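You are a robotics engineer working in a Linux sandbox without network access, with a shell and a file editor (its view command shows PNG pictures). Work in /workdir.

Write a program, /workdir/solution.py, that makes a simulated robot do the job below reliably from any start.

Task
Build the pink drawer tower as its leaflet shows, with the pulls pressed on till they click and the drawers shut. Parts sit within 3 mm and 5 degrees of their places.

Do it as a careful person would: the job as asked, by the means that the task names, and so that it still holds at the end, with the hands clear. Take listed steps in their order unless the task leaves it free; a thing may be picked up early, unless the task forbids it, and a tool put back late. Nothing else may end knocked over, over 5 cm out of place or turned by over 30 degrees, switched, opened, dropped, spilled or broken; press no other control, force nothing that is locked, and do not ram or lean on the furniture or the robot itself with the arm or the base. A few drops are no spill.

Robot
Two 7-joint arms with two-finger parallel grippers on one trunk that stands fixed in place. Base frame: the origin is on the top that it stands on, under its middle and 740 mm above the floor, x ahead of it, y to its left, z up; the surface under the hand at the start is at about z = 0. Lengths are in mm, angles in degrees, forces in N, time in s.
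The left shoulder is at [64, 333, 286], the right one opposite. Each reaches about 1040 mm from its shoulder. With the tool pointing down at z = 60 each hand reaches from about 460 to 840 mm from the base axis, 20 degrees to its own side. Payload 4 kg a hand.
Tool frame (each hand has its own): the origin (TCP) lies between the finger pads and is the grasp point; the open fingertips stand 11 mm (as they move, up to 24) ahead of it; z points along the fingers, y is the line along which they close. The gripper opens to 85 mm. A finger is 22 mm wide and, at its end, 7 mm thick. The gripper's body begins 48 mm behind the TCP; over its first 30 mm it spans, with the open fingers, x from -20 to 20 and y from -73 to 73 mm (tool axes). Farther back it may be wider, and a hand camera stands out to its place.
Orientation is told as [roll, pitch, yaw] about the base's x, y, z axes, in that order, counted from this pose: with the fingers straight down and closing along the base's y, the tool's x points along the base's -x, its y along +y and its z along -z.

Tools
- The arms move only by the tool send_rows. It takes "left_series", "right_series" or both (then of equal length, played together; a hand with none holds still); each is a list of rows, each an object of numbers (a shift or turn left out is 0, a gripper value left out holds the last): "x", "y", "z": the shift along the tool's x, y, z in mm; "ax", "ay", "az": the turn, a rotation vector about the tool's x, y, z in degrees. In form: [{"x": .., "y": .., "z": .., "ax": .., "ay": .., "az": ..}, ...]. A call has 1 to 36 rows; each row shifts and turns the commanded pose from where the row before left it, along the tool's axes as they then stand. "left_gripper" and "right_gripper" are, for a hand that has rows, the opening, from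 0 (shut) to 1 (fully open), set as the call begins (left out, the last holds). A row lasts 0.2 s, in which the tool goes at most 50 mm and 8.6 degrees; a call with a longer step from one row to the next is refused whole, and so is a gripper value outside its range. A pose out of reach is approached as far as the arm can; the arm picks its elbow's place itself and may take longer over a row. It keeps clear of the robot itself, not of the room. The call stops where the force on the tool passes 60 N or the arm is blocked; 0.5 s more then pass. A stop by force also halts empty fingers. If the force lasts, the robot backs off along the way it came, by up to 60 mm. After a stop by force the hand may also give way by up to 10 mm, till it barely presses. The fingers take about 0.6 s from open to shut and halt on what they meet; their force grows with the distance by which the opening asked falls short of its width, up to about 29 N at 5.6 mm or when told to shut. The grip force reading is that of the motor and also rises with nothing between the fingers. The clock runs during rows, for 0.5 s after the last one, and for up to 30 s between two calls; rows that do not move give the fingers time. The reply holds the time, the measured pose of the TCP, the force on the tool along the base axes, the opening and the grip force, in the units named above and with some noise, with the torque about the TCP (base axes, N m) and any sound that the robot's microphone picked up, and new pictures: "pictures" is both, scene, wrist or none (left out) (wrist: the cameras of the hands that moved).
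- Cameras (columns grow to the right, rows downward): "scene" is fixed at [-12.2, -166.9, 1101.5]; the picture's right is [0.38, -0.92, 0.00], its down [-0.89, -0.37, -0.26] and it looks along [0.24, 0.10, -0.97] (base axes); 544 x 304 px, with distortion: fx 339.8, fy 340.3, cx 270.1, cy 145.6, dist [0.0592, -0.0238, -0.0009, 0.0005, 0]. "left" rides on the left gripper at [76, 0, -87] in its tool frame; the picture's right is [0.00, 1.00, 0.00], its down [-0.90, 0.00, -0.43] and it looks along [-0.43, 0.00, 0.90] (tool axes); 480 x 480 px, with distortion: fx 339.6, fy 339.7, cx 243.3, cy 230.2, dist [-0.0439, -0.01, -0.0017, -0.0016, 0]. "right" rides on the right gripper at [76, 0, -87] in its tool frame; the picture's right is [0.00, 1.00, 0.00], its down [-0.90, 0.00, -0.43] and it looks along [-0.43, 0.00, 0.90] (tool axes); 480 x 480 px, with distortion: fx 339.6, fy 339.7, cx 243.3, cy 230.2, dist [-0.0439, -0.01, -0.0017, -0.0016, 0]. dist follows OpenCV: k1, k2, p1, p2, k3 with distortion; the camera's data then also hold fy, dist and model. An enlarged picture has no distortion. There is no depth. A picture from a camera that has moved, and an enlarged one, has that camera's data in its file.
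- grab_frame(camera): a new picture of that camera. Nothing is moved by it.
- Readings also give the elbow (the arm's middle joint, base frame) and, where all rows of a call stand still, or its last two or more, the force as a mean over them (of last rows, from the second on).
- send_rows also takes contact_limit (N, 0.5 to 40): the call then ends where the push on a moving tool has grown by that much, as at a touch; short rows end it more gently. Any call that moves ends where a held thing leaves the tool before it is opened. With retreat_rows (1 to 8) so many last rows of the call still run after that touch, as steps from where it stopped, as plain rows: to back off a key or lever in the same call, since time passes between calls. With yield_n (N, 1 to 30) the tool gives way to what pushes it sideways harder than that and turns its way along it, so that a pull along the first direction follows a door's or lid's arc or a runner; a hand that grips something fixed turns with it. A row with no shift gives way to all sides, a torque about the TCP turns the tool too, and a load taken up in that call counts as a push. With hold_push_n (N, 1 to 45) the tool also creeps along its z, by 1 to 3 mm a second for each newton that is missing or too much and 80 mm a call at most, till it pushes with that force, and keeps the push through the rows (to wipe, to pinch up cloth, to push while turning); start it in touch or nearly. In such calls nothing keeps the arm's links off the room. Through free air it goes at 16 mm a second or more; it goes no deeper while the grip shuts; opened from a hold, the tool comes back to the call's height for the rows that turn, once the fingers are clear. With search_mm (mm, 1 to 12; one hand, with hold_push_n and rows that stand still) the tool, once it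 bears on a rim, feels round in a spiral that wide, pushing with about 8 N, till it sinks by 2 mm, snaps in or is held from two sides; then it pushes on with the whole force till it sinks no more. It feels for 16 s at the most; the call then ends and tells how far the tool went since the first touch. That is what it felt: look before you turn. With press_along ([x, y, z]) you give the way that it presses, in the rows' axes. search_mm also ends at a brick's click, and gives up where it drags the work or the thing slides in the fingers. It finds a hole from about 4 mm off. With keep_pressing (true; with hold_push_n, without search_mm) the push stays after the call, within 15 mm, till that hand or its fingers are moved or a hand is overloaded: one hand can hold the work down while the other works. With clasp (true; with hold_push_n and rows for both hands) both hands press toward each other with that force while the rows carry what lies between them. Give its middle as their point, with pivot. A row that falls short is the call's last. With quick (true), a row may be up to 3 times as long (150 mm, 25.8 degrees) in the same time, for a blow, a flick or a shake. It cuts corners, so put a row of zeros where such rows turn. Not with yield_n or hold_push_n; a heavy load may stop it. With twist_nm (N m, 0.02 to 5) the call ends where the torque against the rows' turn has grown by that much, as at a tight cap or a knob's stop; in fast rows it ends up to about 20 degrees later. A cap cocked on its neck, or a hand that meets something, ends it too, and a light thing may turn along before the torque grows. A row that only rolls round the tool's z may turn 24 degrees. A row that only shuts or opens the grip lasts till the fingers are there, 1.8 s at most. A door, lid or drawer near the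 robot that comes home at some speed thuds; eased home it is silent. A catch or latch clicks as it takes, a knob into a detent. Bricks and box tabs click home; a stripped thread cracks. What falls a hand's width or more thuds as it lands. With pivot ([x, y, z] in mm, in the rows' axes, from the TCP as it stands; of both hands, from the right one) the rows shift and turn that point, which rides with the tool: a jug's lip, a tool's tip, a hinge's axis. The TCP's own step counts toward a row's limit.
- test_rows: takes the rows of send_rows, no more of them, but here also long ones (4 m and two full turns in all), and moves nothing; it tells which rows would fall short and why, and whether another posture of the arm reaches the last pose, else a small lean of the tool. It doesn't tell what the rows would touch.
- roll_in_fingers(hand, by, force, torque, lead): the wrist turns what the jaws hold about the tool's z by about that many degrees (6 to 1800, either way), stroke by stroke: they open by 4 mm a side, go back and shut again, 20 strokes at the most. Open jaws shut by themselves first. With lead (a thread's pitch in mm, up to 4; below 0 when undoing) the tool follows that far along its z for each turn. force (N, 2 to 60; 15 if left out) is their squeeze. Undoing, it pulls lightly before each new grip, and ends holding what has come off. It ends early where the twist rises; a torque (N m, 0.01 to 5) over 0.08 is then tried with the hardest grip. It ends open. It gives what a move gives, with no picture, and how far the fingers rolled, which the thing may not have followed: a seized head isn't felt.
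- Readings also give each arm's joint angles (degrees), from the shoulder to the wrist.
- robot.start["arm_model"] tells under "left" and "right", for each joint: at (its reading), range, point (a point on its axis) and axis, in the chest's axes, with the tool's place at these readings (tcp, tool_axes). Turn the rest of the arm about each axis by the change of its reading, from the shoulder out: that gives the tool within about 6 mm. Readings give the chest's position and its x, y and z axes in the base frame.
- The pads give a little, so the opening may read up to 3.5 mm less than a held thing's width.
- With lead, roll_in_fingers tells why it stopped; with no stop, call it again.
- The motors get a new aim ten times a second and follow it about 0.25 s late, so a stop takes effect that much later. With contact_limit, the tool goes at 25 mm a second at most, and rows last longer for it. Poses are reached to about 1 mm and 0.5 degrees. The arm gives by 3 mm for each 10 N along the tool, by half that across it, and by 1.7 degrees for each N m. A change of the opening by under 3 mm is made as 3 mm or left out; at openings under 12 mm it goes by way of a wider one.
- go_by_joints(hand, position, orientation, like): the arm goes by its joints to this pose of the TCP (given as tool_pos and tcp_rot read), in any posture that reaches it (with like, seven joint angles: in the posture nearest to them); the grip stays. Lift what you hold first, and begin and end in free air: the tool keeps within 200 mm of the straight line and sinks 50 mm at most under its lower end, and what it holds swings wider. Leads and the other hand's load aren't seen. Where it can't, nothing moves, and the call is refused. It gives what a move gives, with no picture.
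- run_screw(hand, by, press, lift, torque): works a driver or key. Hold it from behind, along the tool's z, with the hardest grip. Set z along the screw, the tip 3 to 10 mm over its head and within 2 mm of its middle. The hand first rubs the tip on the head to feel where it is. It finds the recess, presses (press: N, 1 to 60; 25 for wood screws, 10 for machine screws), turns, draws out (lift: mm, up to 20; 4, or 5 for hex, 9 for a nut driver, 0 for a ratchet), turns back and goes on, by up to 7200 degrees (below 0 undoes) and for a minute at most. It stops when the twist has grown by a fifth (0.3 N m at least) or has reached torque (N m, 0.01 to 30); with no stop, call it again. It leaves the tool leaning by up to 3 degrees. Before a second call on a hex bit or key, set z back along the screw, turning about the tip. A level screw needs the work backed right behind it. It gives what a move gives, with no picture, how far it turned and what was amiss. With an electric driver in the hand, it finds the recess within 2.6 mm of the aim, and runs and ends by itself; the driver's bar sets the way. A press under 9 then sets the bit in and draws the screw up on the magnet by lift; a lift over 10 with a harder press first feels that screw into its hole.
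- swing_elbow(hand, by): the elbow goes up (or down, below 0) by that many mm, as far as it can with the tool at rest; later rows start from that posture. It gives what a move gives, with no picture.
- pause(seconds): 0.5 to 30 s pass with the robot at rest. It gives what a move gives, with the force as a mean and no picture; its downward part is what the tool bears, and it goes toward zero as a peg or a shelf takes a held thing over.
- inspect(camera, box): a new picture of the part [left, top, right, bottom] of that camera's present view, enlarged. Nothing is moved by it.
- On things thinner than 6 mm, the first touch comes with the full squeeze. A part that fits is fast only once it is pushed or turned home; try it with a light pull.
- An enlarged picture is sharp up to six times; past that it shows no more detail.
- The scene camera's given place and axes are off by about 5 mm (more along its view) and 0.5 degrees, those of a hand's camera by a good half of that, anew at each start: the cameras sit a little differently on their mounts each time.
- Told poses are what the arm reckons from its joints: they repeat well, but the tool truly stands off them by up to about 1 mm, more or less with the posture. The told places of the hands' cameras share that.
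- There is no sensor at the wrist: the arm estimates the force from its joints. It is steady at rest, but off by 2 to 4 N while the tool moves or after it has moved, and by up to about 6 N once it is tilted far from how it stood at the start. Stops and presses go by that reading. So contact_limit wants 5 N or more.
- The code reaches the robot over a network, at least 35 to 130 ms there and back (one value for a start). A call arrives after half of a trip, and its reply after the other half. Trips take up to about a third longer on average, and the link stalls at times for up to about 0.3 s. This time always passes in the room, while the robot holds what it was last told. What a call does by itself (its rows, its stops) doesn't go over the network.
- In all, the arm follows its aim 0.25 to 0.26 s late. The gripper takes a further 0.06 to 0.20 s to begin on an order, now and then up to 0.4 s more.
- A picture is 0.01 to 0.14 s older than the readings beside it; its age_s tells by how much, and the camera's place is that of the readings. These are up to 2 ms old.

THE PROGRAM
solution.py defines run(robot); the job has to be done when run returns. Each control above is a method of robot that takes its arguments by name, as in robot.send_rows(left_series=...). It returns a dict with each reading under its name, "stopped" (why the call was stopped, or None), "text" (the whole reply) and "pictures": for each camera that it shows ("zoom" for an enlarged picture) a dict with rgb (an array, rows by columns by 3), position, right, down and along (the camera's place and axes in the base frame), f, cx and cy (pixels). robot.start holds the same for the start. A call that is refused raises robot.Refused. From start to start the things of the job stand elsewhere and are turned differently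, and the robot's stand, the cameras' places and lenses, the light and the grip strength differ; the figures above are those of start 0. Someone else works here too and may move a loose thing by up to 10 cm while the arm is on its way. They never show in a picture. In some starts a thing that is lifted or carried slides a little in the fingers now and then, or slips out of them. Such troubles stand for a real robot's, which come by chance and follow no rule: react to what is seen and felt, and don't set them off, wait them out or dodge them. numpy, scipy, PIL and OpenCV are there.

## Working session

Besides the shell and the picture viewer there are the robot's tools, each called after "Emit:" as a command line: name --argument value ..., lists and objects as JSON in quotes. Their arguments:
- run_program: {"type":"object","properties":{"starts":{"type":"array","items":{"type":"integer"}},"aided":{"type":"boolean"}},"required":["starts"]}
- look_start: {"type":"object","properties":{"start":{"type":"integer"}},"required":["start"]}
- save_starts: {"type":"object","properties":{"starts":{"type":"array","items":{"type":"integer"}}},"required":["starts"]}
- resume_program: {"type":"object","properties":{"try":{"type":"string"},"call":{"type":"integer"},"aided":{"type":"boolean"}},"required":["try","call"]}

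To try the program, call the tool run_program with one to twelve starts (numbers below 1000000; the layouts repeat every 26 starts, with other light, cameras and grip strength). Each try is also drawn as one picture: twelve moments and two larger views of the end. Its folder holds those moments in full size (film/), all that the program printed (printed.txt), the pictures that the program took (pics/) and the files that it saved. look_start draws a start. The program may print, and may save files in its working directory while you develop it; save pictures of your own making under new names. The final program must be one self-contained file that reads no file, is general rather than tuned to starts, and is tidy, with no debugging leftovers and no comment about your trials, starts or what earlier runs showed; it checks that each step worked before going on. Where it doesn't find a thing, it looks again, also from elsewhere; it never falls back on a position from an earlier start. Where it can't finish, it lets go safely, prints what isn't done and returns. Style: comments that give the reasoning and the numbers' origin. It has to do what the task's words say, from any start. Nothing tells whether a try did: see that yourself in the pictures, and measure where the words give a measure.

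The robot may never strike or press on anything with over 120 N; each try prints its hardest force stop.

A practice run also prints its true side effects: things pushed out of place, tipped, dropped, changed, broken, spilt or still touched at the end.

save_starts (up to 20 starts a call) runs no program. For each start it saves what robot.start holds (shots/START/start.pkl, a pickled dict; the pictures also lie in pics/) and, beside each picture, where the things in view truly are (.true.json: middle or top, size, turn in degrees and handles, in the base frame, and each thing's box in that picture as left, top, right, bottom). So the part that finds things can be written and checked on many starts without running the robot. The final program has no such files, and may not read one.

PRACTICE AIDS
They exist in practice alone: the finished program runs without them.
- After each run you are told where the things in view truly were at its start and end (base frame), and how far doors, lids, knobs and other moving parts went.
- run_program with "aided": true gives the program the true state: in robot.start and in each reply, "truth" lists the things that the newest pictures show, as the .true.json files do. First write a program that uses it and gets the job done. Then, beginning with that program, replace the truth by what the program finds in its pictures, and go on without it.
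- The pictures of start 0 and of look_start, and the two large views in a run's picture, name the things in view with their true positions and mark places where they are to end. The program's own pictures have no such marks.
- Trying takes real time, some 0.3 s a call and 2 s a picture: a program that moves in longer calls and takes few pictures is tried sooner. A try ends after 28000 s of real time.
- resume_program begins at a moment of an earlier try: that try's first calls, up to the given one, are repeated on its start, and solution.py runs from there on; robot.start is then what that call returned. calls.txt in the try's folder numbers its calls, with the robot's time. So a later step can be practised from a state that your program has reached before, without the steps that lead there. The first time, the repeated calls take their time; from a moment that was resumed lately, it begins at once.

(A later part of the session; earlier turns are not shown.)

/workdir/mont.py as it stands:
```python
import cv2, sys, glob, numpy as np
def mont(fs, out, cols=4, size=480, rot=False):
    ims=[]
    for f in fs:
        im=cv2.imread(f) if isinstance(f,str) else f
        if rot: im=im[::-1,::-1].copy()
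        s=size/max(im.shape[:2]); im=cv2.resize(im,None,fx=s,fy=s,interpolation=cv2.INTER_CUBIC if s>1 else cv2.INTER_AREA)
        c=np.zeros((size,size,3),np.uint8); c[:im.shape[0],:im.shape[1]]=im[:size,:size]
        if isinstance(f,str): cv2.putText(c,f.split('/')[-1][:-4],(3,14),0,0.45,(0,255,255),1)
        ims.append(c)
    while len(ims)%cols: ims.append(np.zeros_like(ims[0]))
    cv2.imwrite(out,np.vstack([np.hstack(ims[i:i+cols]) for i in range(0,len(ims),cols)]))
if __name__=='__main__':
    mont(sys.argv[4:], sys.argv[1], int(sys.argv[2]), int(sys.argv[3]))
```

Emit:
run_program --starts '[233,234,235,236,237,238]'

```text
start 233: the program ran to its end; ended at 4002 s after 1590 calls; force stops 0; side effects: none; picture: runs/045_start233/film.png
truly, at the start (base frame, mm): tower base middle [333.0, 280.0, 9.0], turned 90.0 degrees; side wall middle [302.0, 417.0, 33.0], turned -53.0 degrees; side wall middle [278.0, 449.0, 33.0], turned -53.0 degrees; tower drawer middle [235.0, 63.0, 15.0], turned 76.0 degrees; drawer divider middle [405.0, -16.0, 17.0], turned -84.0 degrees; tower shelf middle [468.0, 413.0, 9.0], turned -169.0 degrees; side wall middle [254.0, 481.0, 33.0], turned -53.0 degrees; tower drawer middle [177.0, -75.0, 15.0], turned 72.0 degrees; drawer divider middle [449.0, -11.0, 17.0], turned -84.0 degrees; tower shelf middle [477.0, 569.0, 9.0], turned 108.0 degrees; tower drawer middle [446.0, 95.0, 15.0], turned -90.0 degrees; drawer divider middle [492.0, -6.0, 17.0], turned -84.0 degrees; tower top middle [473.0, 239.0, 8.0], turned -95.0 degrees; brush cup middle [171.0, 223.0, 24.0], turned 22.0 degrees; drawer pull middle [369.0, 186.0, 6.0], turned 158.0 degrees; drawer pull middle [595.0, -108.0, 6.0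], turned 137.0 degrees
truly, at the end (base frame, mm): tower base middle [333.0, 281.0, 9.0], turned 90.0 degrees; side wall middle [333.0, 236.0, 34.0], turned -90.0 degrees; side wall middle [332.0, 326.0, 34.0], turned -90.0 degrees; tower drawer middle [339.0, 281.0, 66.0], turned 90.0 degrees; tower shelf middle [332.0, 281.0, 52.0], turned 90.0 degrees; side wall middle [333.0, 236.0, 76.0], turned 90.0 degrees; side wall middle [332.0, 332.0, 76.0], turned -90.0 degrees; tower drawer middle [340.0, 280.0, 109.0], turned 90.0 degrees; tower shelf middle [333.0, 281.0, 86.0], turned -90.0 degrees; side wall middle [333.0, 236.0, 118.0], turned -90.0 degrees; side wall middle [333.0, 326.0, 119.0], turned -90.0 degrees; tower drawer middle [339.0, 281.0, 24.0], turned 90.0 degrees; tower top middle [333.0, 280.0, 136.0], turned 90.0 degrees; brush cup middle [310.0, 281.0, 157.0], turned -143.0 degrees; drawer pull middle [399.0, 280.0, 110.0], turned 90.0 degrees; drawer pull middle [399.0, 282.0, 67.0], turned 91.0 degrees
Setback: the drawer slipped out of the fingers.
Setback: the drawer does not sit right.
Setback: the drawer has landed too high, and no longer lies in the fingers as it did.
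Setback: the wall does not sit right.
Setback: the shelf slipped out of the fingers.
Setback: the shelf slipped out of the fingers.
Setback: the shelf slipped out of the fingers.
Setback: the pull slipped out of the fingers.

start 234: the program ran to its end; ended at 1638 s after 774 calls; force stops 0; side effects: none; picture: runs/045_start234/film.png
truly, at the start (base frame, mm): tower base middle [326.0, -59.0, 9.0], turned -95.0 degrees; side wall middle [182.0, -14.0, 33.0], turned -86.0 degrees; side wall middle [179.0, 26.0, 33.0], turned -86.0 degrees; tower drawer middle [182.0, -145.0, 15.0], turned 13.0 degrees; drawer divider middle [403.0, -327.0, 17.0], turned -95.0 degrees; tower shelf middle [421.0, 88.0, 9.0], turned -90.0 degrees; side wall middle [177.0, 66.0, 33.0], turned -86.0 degrees; side wall middle [174.0, 106.0, 33.0], turned -86.0 degrees; tower drawer middle [212.0, -293.0, 15.0], turned -73.0 degrees; drawer divider middle [447.0, -331.0, 17.0], turned -95.0 degrees; tower shelf middle [463.0, 267.0, 9.0], turned 41.0 degrees; side wall middle [172.0, 146.0, 33.0], turned -86.0 degrees; side wall middle [169.0, 186.0, 33.0], turned -86.0 degrees; tower drawer middle [453.0, -192.0, 15.0], turned -5.0 degrees; drawer divider middle [491.0, -335.0, 17.0], turned -95.0 degrees; tower top middle [471.0, -38.0, 8.0], turned -88.0 degrees
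truly, at the end (base frame, mm): tower base middle [326.0, -60.0, 9.0], turned -94.0 degrees; side wall middle [330.0, -15.0, 34.0], turned 86.0 degrees; side wall middle [323.0, -104.0, 34.0], turned 86.0 degrees; tower drawer middle [320.0, -58.0, 24.0], turned -94.0 degrees; tower shelf middle [327.0, -59.0, 52.0], turned -94.0 degrees; side wall middle [330.0, -15.0, 76.0], turned 86.0 degrees; side wall middle [323.0, -104.0, 76.0], turned 85.0 degrees; tower drawer middle [320.0, -58.0, 66.0], turned -94.0 degrees; tower shelf middle [327.0, -60.0, 94.0], turned -95.0 degrees; side wall middle [330.0, -15.0, 118.0], turned 86.0 degrees; side wall middle [323.0, -104.0, 118.0], turned 85.0 degrees; tower drawer middle [320.0, -58.0, 108.0], turned -94.0 degrees; drawer divider middle [326.0, -59.0, 110.0], turned 86.0 degrees; tower top middle [326.0, -60.0, 135.0], turned -95.0 degrees; brush cup middle [348.0, -61.0, 156.0], turned 139.0 degrees; drawer pull middle [260.0, -54.0, 25.0], turned -94.0 degrees
Setback: the fingers met something over the shelf.
Setback: the shelf lies otherwise than planned for.
Setback: the drawer lies otherwise than planned for.
Setback: the drawer slipped out of the fingers.
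Setback: the drawer does not go in.
Setback: the pull does not lie in the fingers as it should.

start 235: the program ran to its end; ended at 1544 s after 759 calls; force stops 0; side effects: none; picture: runs/045_start235/film.png
truly, at the start (base frame, mm): tower base middle [220.0, -59.0, 9.0], turned 142.0 degrees; side wall middle [206.0, 65.0, 33.0], turned -101.0 degrees; side wall middle [214.0, 104.0, 33.0], turned -101.0 degrees; tower drawer middle [267.0, -190.0, 15.0], turned -89.0 degrees; drawer divider middle [395.0, -318.0, 17.0], turned -88.0 degrees; tower shelf middle [443.0, 85.0, 9.0], turned -101.0 degrees; side wall middle [221.0, 144.0, 33.0], turned -101.0 degrees; side wall middle [229.0, 183.0, 33.0], turned -101.0 degrees; tower drawer middle [236.0, -295.0, 15.0], turned 100.0 degrees; drawer divider middle [439.0, -316.0, 17.0], turned -88.0 degrees; tower shelf middle [480.0, 279.0, 9.0], turned -93.0 degrees; side wall middle [237.0, 222.0, 33.0], turned -101.0 degrees; side wall middle [244.0, 261.0, 33.0], turned -101.0 degrees; tower drawer middle [467.0, -203.0, 15.0], turned -81.0 degrees; drawer divider middle [483.0, -315.0, 17.0], turned -88.0 degrees; tower top middle [406.0, -50.0, 8.0], turned -98.0 degrees
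truly, at the end (base frame, mm): tower base middle [220.0, -60.0, 9.0], turned 142.0 degrees; side wall middle [256.0, -87.0, 34.0], turned -38.0 degrees; side wall middle [184.0, -32.0, 34.0], turned -38.0 degrees; tower drawer middle [225.0, -55.0, 24.0], turned 142.0 degrees; tower shelf middle [220.0, -60.0, 52.0], turned 142.0 degrees; side wall middle [256.0, -87.0, 76.0], turned -38.0 degrees; side wall middle [184.0, -32.0, 76.0], turned -38.0 degrees; tower drawer middle [225.0, -54.0, 108.0], turned 142.0 degrees; tower shelf middle [220.0, -60.0, 94.0], turned 142.0 degrees; side wall middle [256.0, -87.0, 118.0], turned 142.0 degrees; side wall middle [184.0, -32.0, 118.0], turned -38.0 degrees; tower drawer middle [224.0, -54.0, 66.0], turned 143.0 degrees; tower top middle [220.0, -59.0, 135.0], turned 143.0 degrees; brush cup middle [206.0, -77.0, 156.0], turned -155.0 degrees; drawer pull middle [260.0, -7.0, 67.0], turned 143.0 degrees; drawer pull middle [261.0, -8.0, 25.0], turned 142.0 degrees

start 236: the program ran to its end; ended at 1677 s after 823 calls; force stops 0; side effects: none; picture: runs/045_start236/film.png
truly, at the start (base frame, mm): tower base middle [285.0, -65.0, 9.0], turned -149.0 degrees; side wall middle [304.0, 53.0, 33.0], turned -82.0 degrees; side wall middle [299.0, 92.0, 33.0], turned -82.0 degrees; tower drawer middle [289.0, -199.0, 15.0], turned -90.0 degrees; drawer divider middle [411.0, -324.0, 17.0], turned -90.0 degrees; tower shelf middle [469.0, 104.0, 9.0], turned 89.0 degrees; side wall middle [294.0, 132.0, 33.0], turned -82.0 degrees; side wall middle [288.0, 172.0, 33.0], turned -82.0 degrees; tower drawer middle [305.0, -297.0, 15.0], turned -89.0 degrees; drawer divider middle [455.0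, -324.0, 17.0], turned -90.0 degrees; tower shelf middle [531.0, 272.0, 9.0], turned -98.0 degrees; side wall middle [283.0, 211.0, 33.0], turned -82.0 degrees; side wall middle [278.0, 251.0, 33.0], turned -82.0 degrees; tower drawer middle [440.0, -186.0, 15.0], turned -164.0 degrees; drawer divider middle [499.0, -324.0, 17.0], turned -90.0 degrees; tower top middle [463.0, -36.0, 8.0], turned -100.0 degrees
truly, at the end (base frame, mm): tower base middle [286.0, -66.0, 9.0], turned -149.0 degrees; side wall middle [325.0, -43.0, 34.0], turned 31.0 degrees; side wall middle [248.0, -89.0, 34.0], turned 31.0 degrees; tower drawer middle [283.0, -59.0, 24.0], turned -149.0 degrees; tower shelf middle [287.0, -66.0, 52.0], turned -149.0 degrees; side wall middle [325.0, -43.0, 76.0], turned 31.0 degrees; side wall middle [248.0, -89.0, 76.0], turned 31.0 degrees; tower drawer middle [283.0, -60.0, 108.0], turned -149.0 degrees; tower shelf middle [287.0, -66.0, 94.0], turned -149.0 degrees; side wall middle [325.0, -43.0, 118.0], turned 31.0 degrees; side wall middle [248.0, -89.0, 118.0], turned -149.0 degrees; tower drawer middle [284.0, -60.0, 66.0], turned -149.0 degrees; tower top middle [286.0, -65.0, 135.0], turned -149.0 degrees; brush cup middle [297.0, -85.0, 156.0], turned 52.0 degrees; drawer pull middle [254.0, -8.0, 67.0], turned -149.0 degrees; drawer pull middle [253.0, -7.0, 25.0], turned -149.0 degrees
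Setback: the fingers missed the pull or have it askew.
Setback: the fingers missed the pull or have it askew.
Setback: the drawer does not go in.

start 237: the program ran to its end; ended at 1637 s after 751 calls; force stops 0; side effects: none; picture: runs/045_start237/film.png
truly, at the start (base frame, mm): tower base middle [309.0, -84.0, 9.0], turned -176.0 degrees; side wall middle [207.0, 31.0, 33.0], turned -108.0 degrees; side wall middle [219.0, 70.0, 33.0], turned -108.0 degrees; tower drawer middle [298.0, -220.0, 15.0], turned -88.0 degrees; drawer divider middle [373.0, -329.0, 17.0], turned -87.0 degrees; tower shelf middle [422.0, 122.0, 9.0], turned 86.0 degrees; side wall middle [231.0, 108.0, 33.0], turned -108.0 degrees; side wall middle [243.0, 146.0, 33.0], turned -108.0 degrees; tower drawer middle [196.0, -323.0, 15.0], turned 81.0 degrees; drawer divider middle [417.0, -327.0, 17.0], turned -87.0 degrees; tower shelf middle [571.0, 256.0, 9.0], turned -146.0 degrees; side wall middle [256.0, 184.0, 33.0], turned -108.0 degrees; side wall middle [268.0, 222.0, 33.0], turned -108.0 degrees; tower drawer middle [443.0, -182.0, 15.0], turned -92.0 degrees; drawer divider middle [461.0, -324.0, 17.0], turned -87.0 degrees; tower top middle [448.0, -67.0, 8.0], turned 93.0 degrees
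truly, at the end (base frame, mm): tower base middle [312.0, -84.0, 9.0], turned -176.0 degrees; side wall middle [357.0, -81.0, 34.0], turned 4.0 degrees; side wall middle [267.0, -87.0, 34.0], turned 4.0 degrees; tower drawer middle [312.0, -77.0, 24.0], turned -176.0 degrees; tower shelf middle [312.0, -85.0, 52.0], turned -176.0 degrees; side wall middle [357.0, -81.0, 76.0], turned 4.0 degrees; side wall middle [267.0, -87.0, 76.0], turned 4.0 degrees; tower drawer middle [312.0, -78.0, 108.0], turned -176.0 degrees; tower shelf middle [312.0, -84.0, 94.0], turned -176.0 degrees; side wall middle [357.0, -81.0, 118.0], turned 4.0 degrees; side wall middle [267.0, -87.0, 118.0], turned 4.0 degrees; tower drawer middle [311.0, -78.0, 66.0], turned -176.0 degrees; tower top middle [313.0, -84.0, 135.0], turned -176.0 degrees; brush cup middle [314.0, -106.0, 156.0], turned 111.0 degrees; drawer pull middle [308.0, -18.0, 109.0], turned -175.0 degrees; drawer pull middle [307.0, -19.0, 67.0], turned -177.0 degrees
Setback: the shelf slipped out of the fingers.
Setback: the pull slipped out of the fingers.

start 238: the program ran to its end; ended at 1648 s after 776 calls; force stops 0; side effects: none; picture: runs/045_start238/film.png
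truly, at the start (base frame, mm): tower base middle [238.0, -48.0, 9.0], turned -104.0 degrees; side wall middle [301.0, 91.0, 33.0], turned -57.0 degrees; side wall middle [279.0, 124.0, 33.0], turned -57.0 degrees; tower drawer middle [261.0, -189.0, 15.0], turned -81.0 degrees; drawer divider middle [411.0, -324.0, 17.0], turned -90.0 degrees; tower shelf middle [450.0, 133.0, 9.0], turned -101.0 degrees; side wall middle [257.0, 158.0, 33.0], turned -57.0 degrees; side wall middle [236.0, 192.0, 33.0], turned -57.0 degrees; tower drawer middle [268.0, -305.0, 15.0], turned 77.0 degrees; drawer divider middle [455.0, -324.0, 17.0], turned -90.0 degrees; tower shelf middle [654.0, 167.0, 9.0], turned 96.0 degrees; side wall middle [214.0, 225.0, 33.0], turned -57.0 degrees; side wall middle [193.0, 259.0, 33.0], turned -57.0 degrees; tower drawer middle [446.0, -193.0, 15.0], turned 55.0 degrees; drawer divider middle [499.0, -324.0, 17.0], turned -90.0 degrees; tower top middle [455.0, -47.0, 8.0], turned -1.0 degrees
truly, at the end (base frame, mm): tower base middle [240.0, -49.0, 9.0], turned -105.0 degrees; side wall middle [229.0, -92.0, 34.0], turned 75.0 degrees; tower shelf middle [241.0, -49.0, 52.0], turned -105.0 degrees; side wall middle [252.0, -5.0, 76.0], turned 75.0 degrees; side wall middle [229.0, -92.0, 76.0], turned 75.0 degrees; tower shelf middle [241.0, -49.0, 94.0], turned -105.0 degrees; side wall middle [252.0, -5.0, 118.0], turned 75.0 degrees; side wall middle [229.0, -92.0, 118.0], turned 75.0 degrees; tower top middle [240.0, -48.0, 135.0], turned -105.0 degrees; brush cup middle [262.0, -54.0, 156.0], turned 158.0 degrees; drawer pull middle [177.0, -31.0, 109.0], turned -104.0 degrees; peg board middle [247.0, 175.0, 7.0], turned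 -57.0 degrees
```

```bash
cd /workdir && W=1500 ./sm 045_start233 7 | cut -c1-1500
```

```text
7: wall L w12 c0.47 se.66 ha.56 to.63 v0 ha.60 to.62 ch.59 ok
8: wall L w12 c0.47 se.71 ha.62 to.63 v0 ha.60 to.63 ch.61 ok
9: drawer R w2.8 c0.1 se.75 ha.55 to.62 TM[2.0,0.5,2.5,-0.0] v13 ha.38(f066) SLID[0,0,11,0,1,0] to.61 ch.28(f068) ok to.43 TM[1.8,0.3,4.3,0.0] ch.38(f070) CK[0.8,-3.9,-0.5,-0.2,-1.5,0.2] to.57 TM[-1.4,-3.8,-0.9,0.2] ch.36(f072) ok se.30(f073) an.36(f074) NOTE any 59 2 [ 0.02 0.05 1. -0.65] 0.0 <the drawer does not sit right> NOTE stray 0.51 0.0 [335. 289. 68. 20. 19. -88.] se.43 an.43 NOTE any 198 189 [-0.44 0.01 0.9 68.24] 0.0 to.47 TM[-0.8,1.8,-2.3,0.1] ch.55 CK[0.1,-0.1,-0.9,-0.3,-2.3,-0.1] drawer L w2.8 c1.82 se.63 ha.59 SLID[0,-1,4,0,1,1] to.60 TM[0.6,-0.1,-1.7,-0.1] v13 ha.17(f082) <the drawer has landed too high, and no longer lies i> to.45 ch.37(f084) CK[1.1,-2.6,-0.1,0.0,-2.7,0.2] to.53 TM[1.0,1.6,2.3,0.0] ch.28(f086) ok to.54 ch.29(f088) ok se.40 an.44 NOTE any 100 107 [ 0.09 0.03 1. 52.39] 0.0 <the wall does not sit right> NOTE stray 0.51 0.08 [332. 237. 49. 9. 9. -89.] se.59 an.57 NOTE any 236 223 [-0.22 0. 0.98 52.35] 0.02 to.59 TM[0.7,-0.1,-2.3,-0.1] ch.60 ok ha.43 SLID[-11,2,6,0,29,0] v-1 se.42 an.62 NOTE any 211 452 [-0. 0. 1. -0.63] 0.0 wall R w12 c0.15 se.67 ha.60 SLID[-1,-1,4,0,0,0] to.60 v0 ha.60 to.61 ch.61 ok
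9: drawer R w2.8 c0.55 se.71 ha.60 to.64 v-0 ha.58 to.65 ch.70 ok
10: pull R w26.0 c2.28 se.59 ha.72 to.72 ho.65 "heard: snap" v-1 ha.57 to.69 ho.65 ch.78 ok
11: drawer 1 is out by 0.36 tilt 0.0 divider R w3.0 c0.08 se.76 ha.72 to.69 ho.56 v-1 ha.84 to.66 ho.66 ch.80 ok to.61 ch.64 ok to.62 ch.65 ok
12: drawer 1 is out by -0.25 tilt 0.0 shelf L w26.5 c0.33 se.68 !stopped in row 20 (left hand): the held thing left the tool; the comma! <the shelf slipped out of the fingers> NOTE stray 0.62 0.0 [260. 400. 10. 5. -1. 114.] se.50 an.66 NOTE any 368 534 [-0.09 0.02 -1. 18.05] 0.0 to.47 TM[-0.7,-1.9,-1.6,-0.1] ch.66 ok to.49 ch.48 CK[1.4,-0.4,1.2,-0.3,-2.3,0.0] to.46 ch.32(f138) CK[-0.2,2.3,0.1,-0.5,0.1,-0.1] to.37(f139) TM[7.5,-1.0,1.2,0.6] ch.57 ok shelf R w23.5 c1.06 STOP se.64 ha.70 v1 se.54 an.61 NOTE any 406 500 [-0.01 0.08 -1. 12.59] 0.0 shelf R w26.5 c0.44 STOP se.66 ha.64 v0 se.60 shelf L w26.5 c0.49 STOP se.63 ha.61 v2 se.62 shelf R w26.5 c0.84 STOP se.61 !stopped in row 5 (right hand): the held thing left the tool; the comma! <the shelf slipped out of the fingers> NOTE stray 0.73 0.0 [252. 85. 12. 174. -10. -2.] se.62 an.62 NOTE any 493 496 [ 0. 0.08 -1. 13.05] 0.0 shelf L w26.5 c0.87 STOP se.67 ha.63 v1 se.54 an.55 NOTE any 387 389 [ 0.01 0.07 -1. 11.88] 0.0 shelf R w23.5 c1.53 STOP se.65 ha.68 v-1 se.63 shelf L w23.5 c1.67 STOP se.67 ha.68 v0 se.60 shelf R w19.5 c2.05 STOP se.64 ha.66 v-1 se.65 shelf L w19.5 c2.08 STOP se.68 ha.67 v0 se.63 shelf L w19.5 c2.33 STOP se.70 ha.67 v2 se.63 shelf R w19.5 c2.33 STOP se.65 ha.69 v-0 se.60 shelf L w23.5 c2.98 STOP se.64 ha.71 v1 se.58 shelf R w26.5 c3.54 STOP se.66 ha.63 v-1 se.59 shelf R w26.5 c3.94 STOP se.63 ha.64 v-1 se.61 shelf L w26.5 c4.0 STOP se.74 ha.63 v1 se.59 shelf L w23.5 c4.35 STOP se.68 ha.75 v1 se.61 shelf R
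13: wall L w12 c0.39 se.64 ha.53 to.40 TM[-1.3,-0.3,-2.0,0.6] v1 ha.57 to.49 ch.60 ok
14: wall L w12 c0.18 se.72 ha.63 to.48 v5 ha.54 SLID[1,0,4,0,0,0] to.52 TM[-0.9,0.2,-1.9,0.1] ch.62 ok
15: drawer L w2.8 c0.15 se.72 ha.65 to.55 v-0 ha.59 to.61 ch.69 ok
16: pull L w26.0 c4.04 STOP se.60 ha.66 v-1 se.66 pull L w26.0 c1.98 se.50 !stopped in row 18 (left hand): the held thing left the tool; the comma! "heard: thud" <the pull slipped out of the fingers> NOTE stray 0.66 0.0 [ 331. 6. 8. -26. -177. 4.] se.52 an.51 NOTE any 54 54 [ 0.01 -0.01 -1. 11.6 ] 0.0 to.59 ch.65 ok to.61 ch.70 ok pull R w26.0 c11.19 STOP se.52 ha.66 v1 se.60 pull R w26.0 c5.46 STOP se.60 ha.75 v0 se.76 pull R w26.0 c2.53 se.59 ha.73 to.70 TM[2.2,1.4,1.1,-0.3] ho.62 "heard: snap" v0 ha.57 to.67 ho.72 ch.85 ok
17: drawer 2 is out by 0.02 tilt 0.0 divider L w3.0 c0.11 se.72 ha.68 to.64 ho.64 v0 ha.84 to.62 ho.66 ch.80 ok to.56 ch.66 ok to.52 ch.60 ok
18: drawer 2 is out by 0.52 tilt -0.0 top L w18.4 c0.39 se.75 ha.64 to.59 v1 ha.62 ch.71 ok
19: cup R w42 c0.09 se.48 se.63 ha.50 to.69 TM[0.8,1.8,2.3,-0.1] v-1 ha.44 to.51 ch.45 ok
20: to.63 TM[-1.3,-1.9,-1.5,0.7] ho.61 drawer 2 is out by -0.17 tilt 0.0 to.65 ho.61 drawer 1 is out by -0.04 tilt -0.0 to.67 ho.65 drawer 0 is out by 0.28 tilt 0.0 NOTE time limit
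```

```bash
cd /workdir && W=6000 ./sm 045_start233 12 12 | cut -c1450-6000; grep -n "PLAN shelf" runs/045_start233/log.txt | cut -c1-170
```

```text
elf L w23.5 c4.35 STOP se.68 ha.75 v1 se.61 shelf R w23.5 c4.45 STOP se.63 ha.71 v1 se.58 shelf L w26.5 c4.76 STOP se.69 ha.64 v1 se.61 shelf R w23.5 c5.04 STOP se.70 ha.71 v-1 se.61 shelf L w23.5 c5.26 STOP se.69 ha.56 SLID[0,1,4,0,-2,1] v2 se.64 shelf R w26.5 c5.39 STOP se.65 ha.68 v1 se.62 shelf R w26.5 c5.83 STOP se.67 ha.69 v-0 se.60 shelf L w23.5 c6.25 STOP se.67 ha.68 v1 se.61 shelf L w26.5 c6.19 STOP se.63 ha.69 v1 se.59 shelf R w19.5 c6.35 STOP se.65 !stopped in row 1 (right hand): the held thing left the tool; the comma! <the shelf slipped out of the fingers> NOTE stray 0.66 0.0 [259. 92. 4. 4. 6. 112.] se.50 an.50 NOTE any 385 384 [-0.01 0.08 1. 4.68] 0.0 shelf R w26.5 c5.46 se.52 ha.55 to.48 TM[-6.1,1.7,1.1,-0.2] v1 ha.55 ch.48 CK[1.0,-0.3,2.4,-2.3,-1.7,-0.1]
359:[ 762   680] PLAN shelf [470. 413.   8.] left width 26.5 cost 0.52 leans 0 0 
827:[1585  1360] PLAN shelf [478. 568.   8.] left width 26.5 cost 0.33 leans 0 0 
876:[1718  1477] PLAN shelf [260. 399.  11.] right width 23.5 cost 1.06 leans 13 13 STOP at [253.  84.  19. 179.  -9.  -8.]
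912:[1793  1541] PLAN shelf [252.  83.   5.] right width 26.5 cost 0.44 leans 3 3 STOP at [252.  85.  13. 175.  -9.  -1.]
945:[1846  1610] PLAN shelf [252.  85.   5.] left width 26.5 cost 0.49 leans 2 2 STOP at [252.  85.  14. 174.  -9.   0.]
974:[1894  1674] PLAN shelf [253.  83.   5.] right width 26.5 cost 0.84 leans 3 3 STOP at [251.  84.  13. 157.  79.   4.]
999:[1976  1756] PLAN shelf [252.  84.   4.] left width 26.5 cost 0.87 leans 3 3 STOP at [252.  85.  13. 175. -10.  -0.]
1032:[2040  1829] PLAN shelf [251.  84.   5.] right width 23.5 cost 1.53 leans 4 4 STOP at [252.  85.  13. 175. -11.   0.]
1064:[2091  1910] PLAN shelf [251.  84.   4.] left width 23.5 cost 1.67 leans 9 9 STOP at [253.  84.  13. 146. -97.  -4.]
1093:[2134  1977] PLAN shelf [252.  83.   5.] right width 19.5 cost 2.05 leans 5 5 STOP at [253.  84.  13. 146. -98.  -3.]
1126:[2178  2045] PLAN shelf [251.  85.   4.] left width 19.5 cost 2.08 leans 5 5 STOP at [ 253.   84.   13.   78. -160.   -7.]
1156:[2221  2112] PLAN shelf [252.  84.   5.] left width 19.5 cost 2.33 leans 4 4 STOP at [ 253.   84.   13.   78. -160.   -5.]
1189:[2268  2176] PLAN shelf [252.  85.   5.] right width 19.5 cost 2.33 leans 4 4 STOP at [ 253.   84.   13.   78. -160.   -6.]
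1217:[2320  2240] PLAN shelf [253.  84.   5.] left width 23.5 cost 2.98 leans 8 8 STOP at [252.  85.  13. 175. -12.   1.]
1251:[2377  2325] PLAN shelf [252.  84.   5.] right width 26.5 cost 3.54 leans 2 2 STOP at [252.  85.  13. 175. -12.  -1.]
1281:[2425  2392] PLAN shelf [253.  85.   4.] right width 26.5 cost 3.94 leans 2 2 STOP at [251.  84.  13. 157.  78.   3.]
1313:[2469  2456] PLAN shelf [252.  84.   4.] left width 26.5 cost 4.0 leans 2 2 STOP at [251.  84.  13.  98. 147.   6.]
1346:[2522  2526] PLAN shelf [253.  84.   5.] left width 23.5 cost 4.35 leans 22 22 STOP at [251.  84.  14.  98. 147.   6.]
1376:[2570  2587] PLAN shelf [252.  84.   5.] right width 23.5 cost 4.45 leans 23 23 STOP at [252.  83.  14.  11. 179.   9.]
1409:[2621  2659] PLAN shelf [251.  85.   5.] left width 26.5 cost 4.76 leans 4 4 STOP at [252.  83.  13.  11. 179.   7.]
1440:[2672  2725] PLAN shelf [252.  83.   5.] right width 23.5 cost 5.04 leans 5 5 STOP at [252.  83.  13.  11. 179.   8.]
1471:[2719  2793] PLAN shelf [252.  85.   4.] left width 23.5 cost 5.26 leans 23 23 STOP at [251.  84.  13. 158.  79.   3.]
1507:[2779  2881] PLAN shelf [251.  84.   5.] right width 26.5 cost 5.39 leans 28 28 STOP at [251.  84.  14. 157.  78.   5.]
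1540:[2830  2952] PLAN shelf [252.  84.   4.] right width 26.5 cost 5.83 leans 28 28 STOP at [251.  84.  13. 157.  78.   3.]
1566:[2873  3008] PLAN shelf [253.  85.   4.] left width 23.5 cost 6.25 leans 9 9 STOP at [253.  84.  13. 146. -98.  -4.]
1597:[2922  3078] PLAN shelf [252.  83.   5.] left width 26.5 cost 6.19 leans 27 27 STOP at [253.  84.  13. 146. -97.  -3.]
1626:[2968  3143] PLAN shelf [252.  83.   5.] right width 19.5 cost 6.35 leans 5 5 STOP at [253.  84.  13. 146. -97.  -3.]
1652:[3045  3226] PLAN shelf [259.  92.  13.] right width 26.5 cost 5.46 leans 5 0 
```

```bash
cd /workdir && cat t54.py; grep -n "checkpoint 12\|left the tool" runs/045_start233/log.txt | cut -c1-220 | head -5; sed -n 827,876p runs/045_start233/log.txt | cut -c1-130 | head -30; grep -n "^7[4-9][0-9] \|^8[0-1][0-9] " runs/045_start233/calls.txt | awk '$2>1355 && $2<1420' | tr '\n' ';'
```

```text
import sys, time
from dev import *
from scipy.spatial.transform import Rotation
S.log = S.log_fit = lambda *a: None
def put(arm, pose, q, w=None):
    r = arm.rig.reply = dict(arm.rig.reply); n = arm.name
    r[f'{n}_tool_pos'] = pose[:3, 3]; r[f'{n}_tcp_rot'] = Rotation.from_matrix((pose @ S.DOWN)[:3, :3]).as_euler('xyz', degrees=True); r[f'{n}_joint angles'] = q
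    if w is not None: r[f'{n}_gripper_width'] = w
    arm.aim = pose
def send(arm, poses, opening=None, **o):
    q = arm.chain.track(arm.joints, poses)[0]
    w = opening if opening is not None else arm.opening
    pts = np.vstack([S.finger_points(float(round(w))), S.WRIST_POINTS]); best = 1e9
    for p in poses:
        P = S.apply(p, pts)
        for a in arm.rig.arms: best = min(best, np.hypot(np.linalg.norm(P[:, :2] - a.chain.shoulder[:2], axis=1), np.maximum(P[:, 2] - 300, 0)).min())
    print('   send', arm.name, len(poses), 'to', np.round(poses[-1][:3, 3]), 'foot', round(best), 'slack', round(arm.chain.slack(q).min()))
    put(arm, poses[-1], q[-1], w)
S.Arm.send = send
S.Pilot.take_posture = lambda self, arm, pose, q: put(arm, pose, q)
for run, ck, kind in [a.split(':') for a in sys.argv[1:]]:
    job = state(run, int(ck)); w = job.world; print(run)
    for a in job.rig.arms: put(a, a.aim, a.chain.solve([a.aim])[0][0], 14.)
    job.watch.study = lambda *a: True
    step = int(ck) - 1; tried = []
    for attempt in range(4):
        t = time.time(); plan = job.choose(kind, job.seats(step), tried); tried.append(plan); arm, part = plan.arm, plan.part
        tool = part.pose @ plan.grip
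        print(' plan', np.round(part.middle), arm.name, plan.width, round(plan.cost, 2), round(S.lean_of(tool)), 'host' if plan.seat.host else 'STOP', round(time.time() - t))
        try:
            job.watch.lookout(arm, tool, [part], 70, part.middle)
            near = S.drawn_back(tool); above = job.pilot.above(arm, near, 0)
            job.pilot.go(arm, above, tool); arm.send([near, tool], S.opening_for(plan.width))
            arm.held, arm.width, arm.grasp = part, plan.width, S.inv(plan.grip); arm.send([tool], plan.width)
            arm.slide(16 * S.Z); arm.line(job.pilot.above(arm, arm.aim, 10))
            goal = plan.seat.goal @ plan.grip
            job.pilot.go(arm, job.pilot.above(arm, goal, 20), goal)
            print('  OK'); break
        except S.Setback as e:
            print('  FAIL', e); arm.held = None
193:[ 421   419]    . send_ l 35  [399.4, 93.3, 131.9] [0.1, -0.2, -90.0] lag [  92.  -221.6   25.7] F [-0.4, -0.7, -0.7] w 0.0 q [48, 27, 19, 108, -12, 46, -113] {'stopped in row 4 (left hand)': 'the held thing left the
825:[1585  1360] === checkpoint 12 at call 575
841:[1603  1389]    . send_ l 21  [295.4, 283.1, 164.2] [0.2, 0.5, -179.6] lag [-1.6  0.5 12.8] F [-0.5, -0.9, 0.5] w 0.0 q [19, 3, 9, 134, -1, 42, -10] {'stopped in row 20 (left hand)': 'the held thing left the tool; th
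988:[1910  1724]    . send_ r 5  [289.0, 79.5, 44.7] [-0.2, -2.3, 83.3] lag [-0.2 -0.1  0.4] F [0.6, -0.9, -0.7] w 0.0 q [61, 40, 1, 104, -3, 34, -154] {'stopped in row 5 (right hand)': 'the held thing left the tool; the
1641:[2984  3191]    . send_ r 1  [295.5, 102.6, 57.6] [5.0, 0.5, 112.1] lag [-0.9  0.1  0.8] F [-0.8, -0.4, -1.5] w 0.0 q [70, 45, 17, 91, -18, 51, -113] {'stopped in row 1 (right hand)': 'the held thing left the tool; 
[1585  1360] PLAN shelf [478. 568.   8.] left width 26.5 cost 0.33 leans 0 0 
[1586  1360]     lookout [-33. -11.  70.] 0.42
[1589  1368]    . send_ r 20  [302.7, -39.0, 419.7] [0.1, 0.0, 139.7] lag [-1.5 -0.1 -0.3] F [0.5, -0.2, -1.1] w 14.0 q [53, 9, 4,
[1591  1372]    . send_ l 18  [455.5, 521.8, 94.5] [-0.2, 0.2, -161.8] lag [-1.2  0.3 -1. ] F [-0.4, -0.9, -0.5] w 14.0 q [-14, 34
[1594  1372]   fit f130 see_shelf match 0.68 seen 781 doubt [0.07 0.08 0.16 0.16 0.17 0.09]
[1594  1372]     merits [328] moved [ 0.1  0.7 -0.8 -0.   0.1  0. ]
[1595  1376]    . send_ l 3  [488.0, 532.1, 48.5] [-0.2, 0.1, -161.8] lag [-1.2 -0.2 -1.2] F [-0.1, -0.6, 0.3] w 14.0 q [-15, 42, 
[1595  1377]    . send_ l 2 {'left_gripper': 0.43} [487.8, 532.2, 48.3] [-0.2, 0.1, -161.8] lag [-1.4 -0.1 -1.4] F [-0.3, -0.5, 0.
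[1596  1378]    . send_ l 2  [489.0, 532.5, 49.4] [0.3, 0.3, -161.8] lag [-1.3  0.2 -1.4] F [-0.1, -0.3, -0.1] w 36.8 q [-16, 41, 
[1596  1380]    . send_ l 2 {'contact_limit': 8.0} [489.3, 532.1, 24.3] [0.3, 0.2, -161.8] lag [-1.  -0.1 -1.5] F [0.1, -1.3, 0.5]
[1597  1382]    . send_ l 4 {'left_gripper': 0.0} [489.2, 532.2, 24.7] [0.3, 0.3, -161.8] lag [-1.1 -0.  -1.1] F [0.0, -1.6, 0.8] 
[1598  1383]    . send_ l 4  [488.9, 532.4, 40.7] [0.3, 0.3, -161.8] lag [-1.4  0.2 -1.1] F [-0.3, -1.5, -0.7] w 26.8 q [-15, 42, 
[1598  1384]    . send_ l 1  [489.6, 532.3, 53.6] [0.3, 0.2, -161.9] lag [-0.7  0.1 -1.2] F [-0.4, -1.1, -1.5] w 26.8 q [-15, 41, 
[1599  1384]     lookout [-35.  40.  40.] 0.51
[1603  1389]    . send_ l 21  [295.4, 283.1, 164.2] [0.2, 0.5, -179.6] lag [-1.6  0.5 12.8] F [-0.5, -0.9, 0.5] w 0.0 q [19, 3, 9,
[1603  1389] SETBACK the shelf slipped out of the fingers
[1607  1391]    . send_ l 6  [306.4, 316.8, 286.3] [0.1, 1.9, 179.9] lag [-0.7 -0.  -0. ] F [-0.9, -0.8, 0.1] w 0.0 q [16, -9, 12,
[1610  1397]    . send_ l 21  [292.9, 332.9, 286.7] [0.0, 1.9, -60.0] lag [ 0.1 -0.2  0.4] F [0.1, -1.4, -0.9] w 0.0 q [0, -8, -1,
[1637  1397]     NOTE stray 0.62 0.0 [260. 400.  10.   5.  -1. 114.]
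[1647  1420]    . send_ l 20  [286.3, 417.2, 152.3] [0.0, -19.9, -139.9] lag [ 0.   0.2 -0.1] F [-1.1, -0.2, -0.6] w 0.0 q [-21, 1
[1650  1426]    . send_ l 23  [281.0, 395.3, 154.8] [-0.1, 2.2, -19.9] lag [-0.1  0.2  0.4] F [-1.2, -1.0, 0.4] w 0.0 q [8, 5, 26,
[1660  1426]   fit f131 see_shelf match 0.50 seen 1462 doubt [0.07 0.07 0.15 0.21 0.19 0.1 ]
[1660  1426]     merits [368] moved [-0.3  0.2  0.1 -1.2 -1.4  0. ]
[1679  1426]   fit f132 any_shelf match 0.66 seen 1307 doubt [0.06 0.06 0.13 0.2  0.15 0.09]
[1679  1426]     NOTE any 368 534 [-0.09  0.02 -1.   18.05] 0.0
[1679  1426]     lookout [  72. -111.   25.] 1.05
[1686  1450]    . send_ l 6  [352.6, 283.6, 179.9] [-0.1, 2.2, -19.9] lag [-0.2 -0.3  0.5] F [0.5, -0.2, -0.6] w 0.0 q [24, 10, 17
[1687  1450]   fit f133 tower match 0.47 seen 433 doubt [0.15 0.2  0.42 0.23 0.24 0.16]
[1687  1450]     tower moved [-0.73 -1.85 -1.62 -0.03  0.12 -0.11]
[1688  1450]   fit f134 check_wall match 0.66 seen 220 doubt [0.85 0.52 1.04 0.98 1.26 0.45]
```

```bash
cd /workdir && python3 mont.py tmp/m.png 3 420 runs/045_start233/f134*.jpg runs/045_start233/f135*.jpg runs/045_start233/f136*.jpg runs/045_start233/f137*.jpg runs/045_start233/f138*.jpg runs/045_start233/f139*.jpg runs/045_start233/f140*.jpg 2>&1 | tail -1; ls runs/045_start233/f13* runs/045_start233/f14[0-2]* | xargs -n1 basename | tr '\n' ' '
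```

```text
f130_see_shelf0.jpg f131_see_shelf0.jpg f131_see_shelf1.jpg f132_any_shelf0.jpg f132_any_shelf1.jpg f133_tower0.jpg f134_check_wall0.jpg f135_tower0.jpg f136_check_wall0.jpg f137_tower0.jpg f138_check_wall0.jpg f139_tower0.jpg f140_check_wall0.jpg f141_see_shelf0.jpg f142_hand_shelf0.jpg 
```

View /workdir/tmp/m.png

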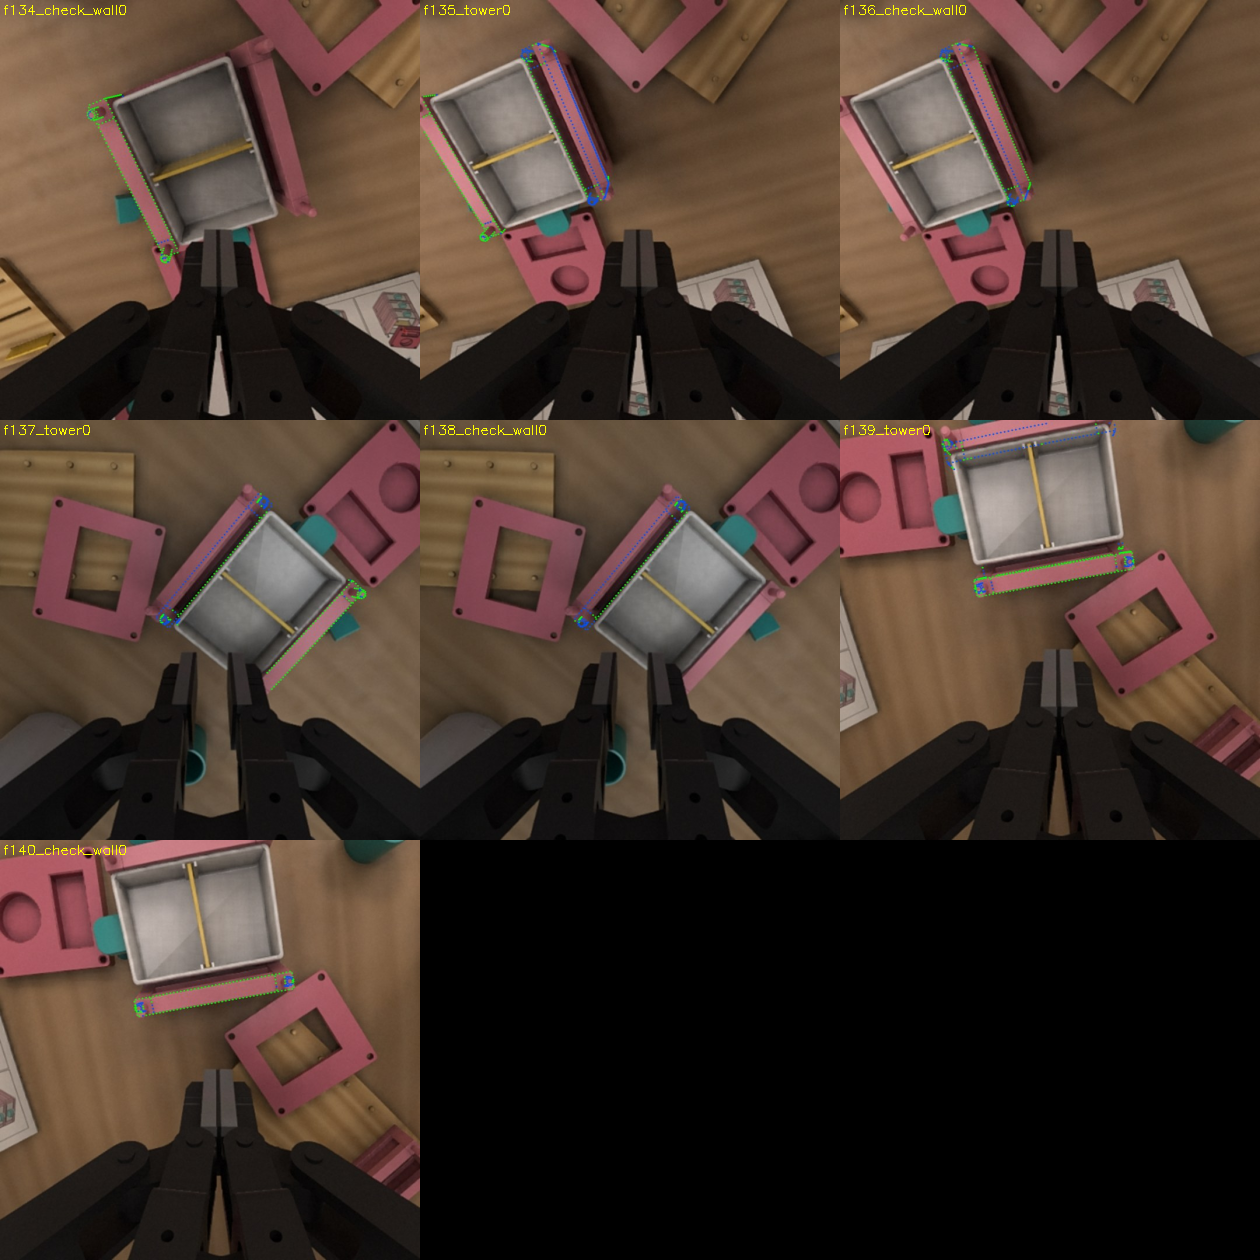

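```bash
cd /workdir && cat dev.py | head -60; ls runs/045_start233/pics | wc -l; ls runs/045_start233/pics | tail -4; grep -n "def fit_any" -A42 src/52_hunt.py | grep -n "dev"
```

```text
import json, glob, cv2, numpy as np, os
import solution as S
def load(path, mount=np.eye(4)):
    d = json.load(open(path[:-4] + '.json')); d['rgb'] = cv2.imread(path)[:, :, ::-1].copy()
    return S.Picture(d, mount)
def overlay(pic, members, pose, others=(), k=2, img=None):
    im = cv2.resize(pic.rgb[:, :, ::-1], None, fx=k, fy=k, interpolation=cv2.INTER_CUBIC) if img is None else img
    o = S.Outline(members, pose, pic, others)
    if len(o.uv):
        off, tr, _ = S.pull_of_edges(o, 1.0)
        for uv, t in zip(o.uv, tr):
            cv2.circle(im, tuple(np.round(((uv + .5) * k - .5)*8).astype(int)), 8, (0, 255, 0) if t > 0.35 else (255, 80, 0), -1, cv2.LINE_AA, 3)
    return im
def one(kind): return [(S.SHAPES[kind], np.eye(4))]
def state(run, k):
    import pickle, zlib
    d = glob.glob(f'runs/{run}*')[0]; st = pickle.load(open(f'{d}/ck{k:02d}.pkl', 'rb'))
    class R: pass
    r = R(); r.start = pickle.loads(zlib.decompress(open(d + '/start.z', 'rb').read())); r.Refused = KeyError
    job = S.Job(r); w = job.world
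    w.parts = [S.Part(*p) for p in st['parts']]; w.tower = [w.parts[i] for i in st['tower']]; w.relief.heights = st['heights']
    for a, (m, aim, _) in zip(job.rig.arms, st['arms']): a.mount, a.aim, a.told_camera = m, aim, r.start['told'][a.name]
    S.restore_seats(job, st)
    return job
def shot(job, run, name, side=1, opening=20):
    arm = job.rig.arms[side]; p = load(glob.glob(f'runs/{run}*/pics/{name}*.png')[0], arm.mount)
    p.blinds = [(p.told @ S.inv(arm.told_camera), S.finger_boxes(opening))]; return p
np.set_printoptions(suppress=True, linewidth=200, precision=2)
class Rec: pass
def fits(run, names=None):
    """The Fit inputs that a run logged."""
    import pickle
    d = glob.glob(f'runs/{run}*')[0]
    metas = [(f[:-5] + '.png', json.load(open(f))) for f in sorted(glob.glob(d + '/pics/*.json')) if 'true' not in f]
    key = np.array([m['position'] + m['along'] + [m['f']] for _, m in metas])
    out, fh = [], open(d + '/fits.pkl', 'rb')
    while True:
        try: n, name, members, prior, pics, spread, others, axes, spans, pose = pickle.load(fh)
        except EOFError: break
        if names and not name.startswith(names): continue
        r = Rec(); r.n, r.name, r.kinds, r.prior, r.spread, r.others, r.axes, r.spans, r.pose, r.run = n, name, members, prior, spread, others, axes, spans, pose, run
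        r.pics = []
        for told, f, mount, blinds, arm in pics:
            k = np.argmin(np.minimum(*(abs(key - np.r_[told[:3, 3], told[:3, 2], s * f[0]]) @ [1, 1, 1, 100, 100, 100, 1] for s in (1, 2))))
            r.pics.append((metas[k][0], mount, blinds)); r.arm = arm
        out.append(r)
    return out
def pictures(r):
    out = []
    for f, mount, blinds in r.pics:
        p = load(f, mount); p.blinds = []
        for pose, boxes in blinds:
            if len(boxes) == 13 and hasattr(S, 'finger_blinds'): boxes = S.finger_blinds(2 * boxes[6, 0, 1])
            p.blinds.append((pose, boxes))
        out.append(p)
    return out
def members(r): return [(S.SHAPES[k], T) for k, T in r.kinds]
def draw(fit, k=1.5):
    ims = []
    for o, targets, w in fit.pairs:
660
996_zoom.json
996_zoom.png
998_zoom.json
998_zoom.png
20:116-        fit.old = loss  # dev
26:122-        fit.bare = bare  # dev
```

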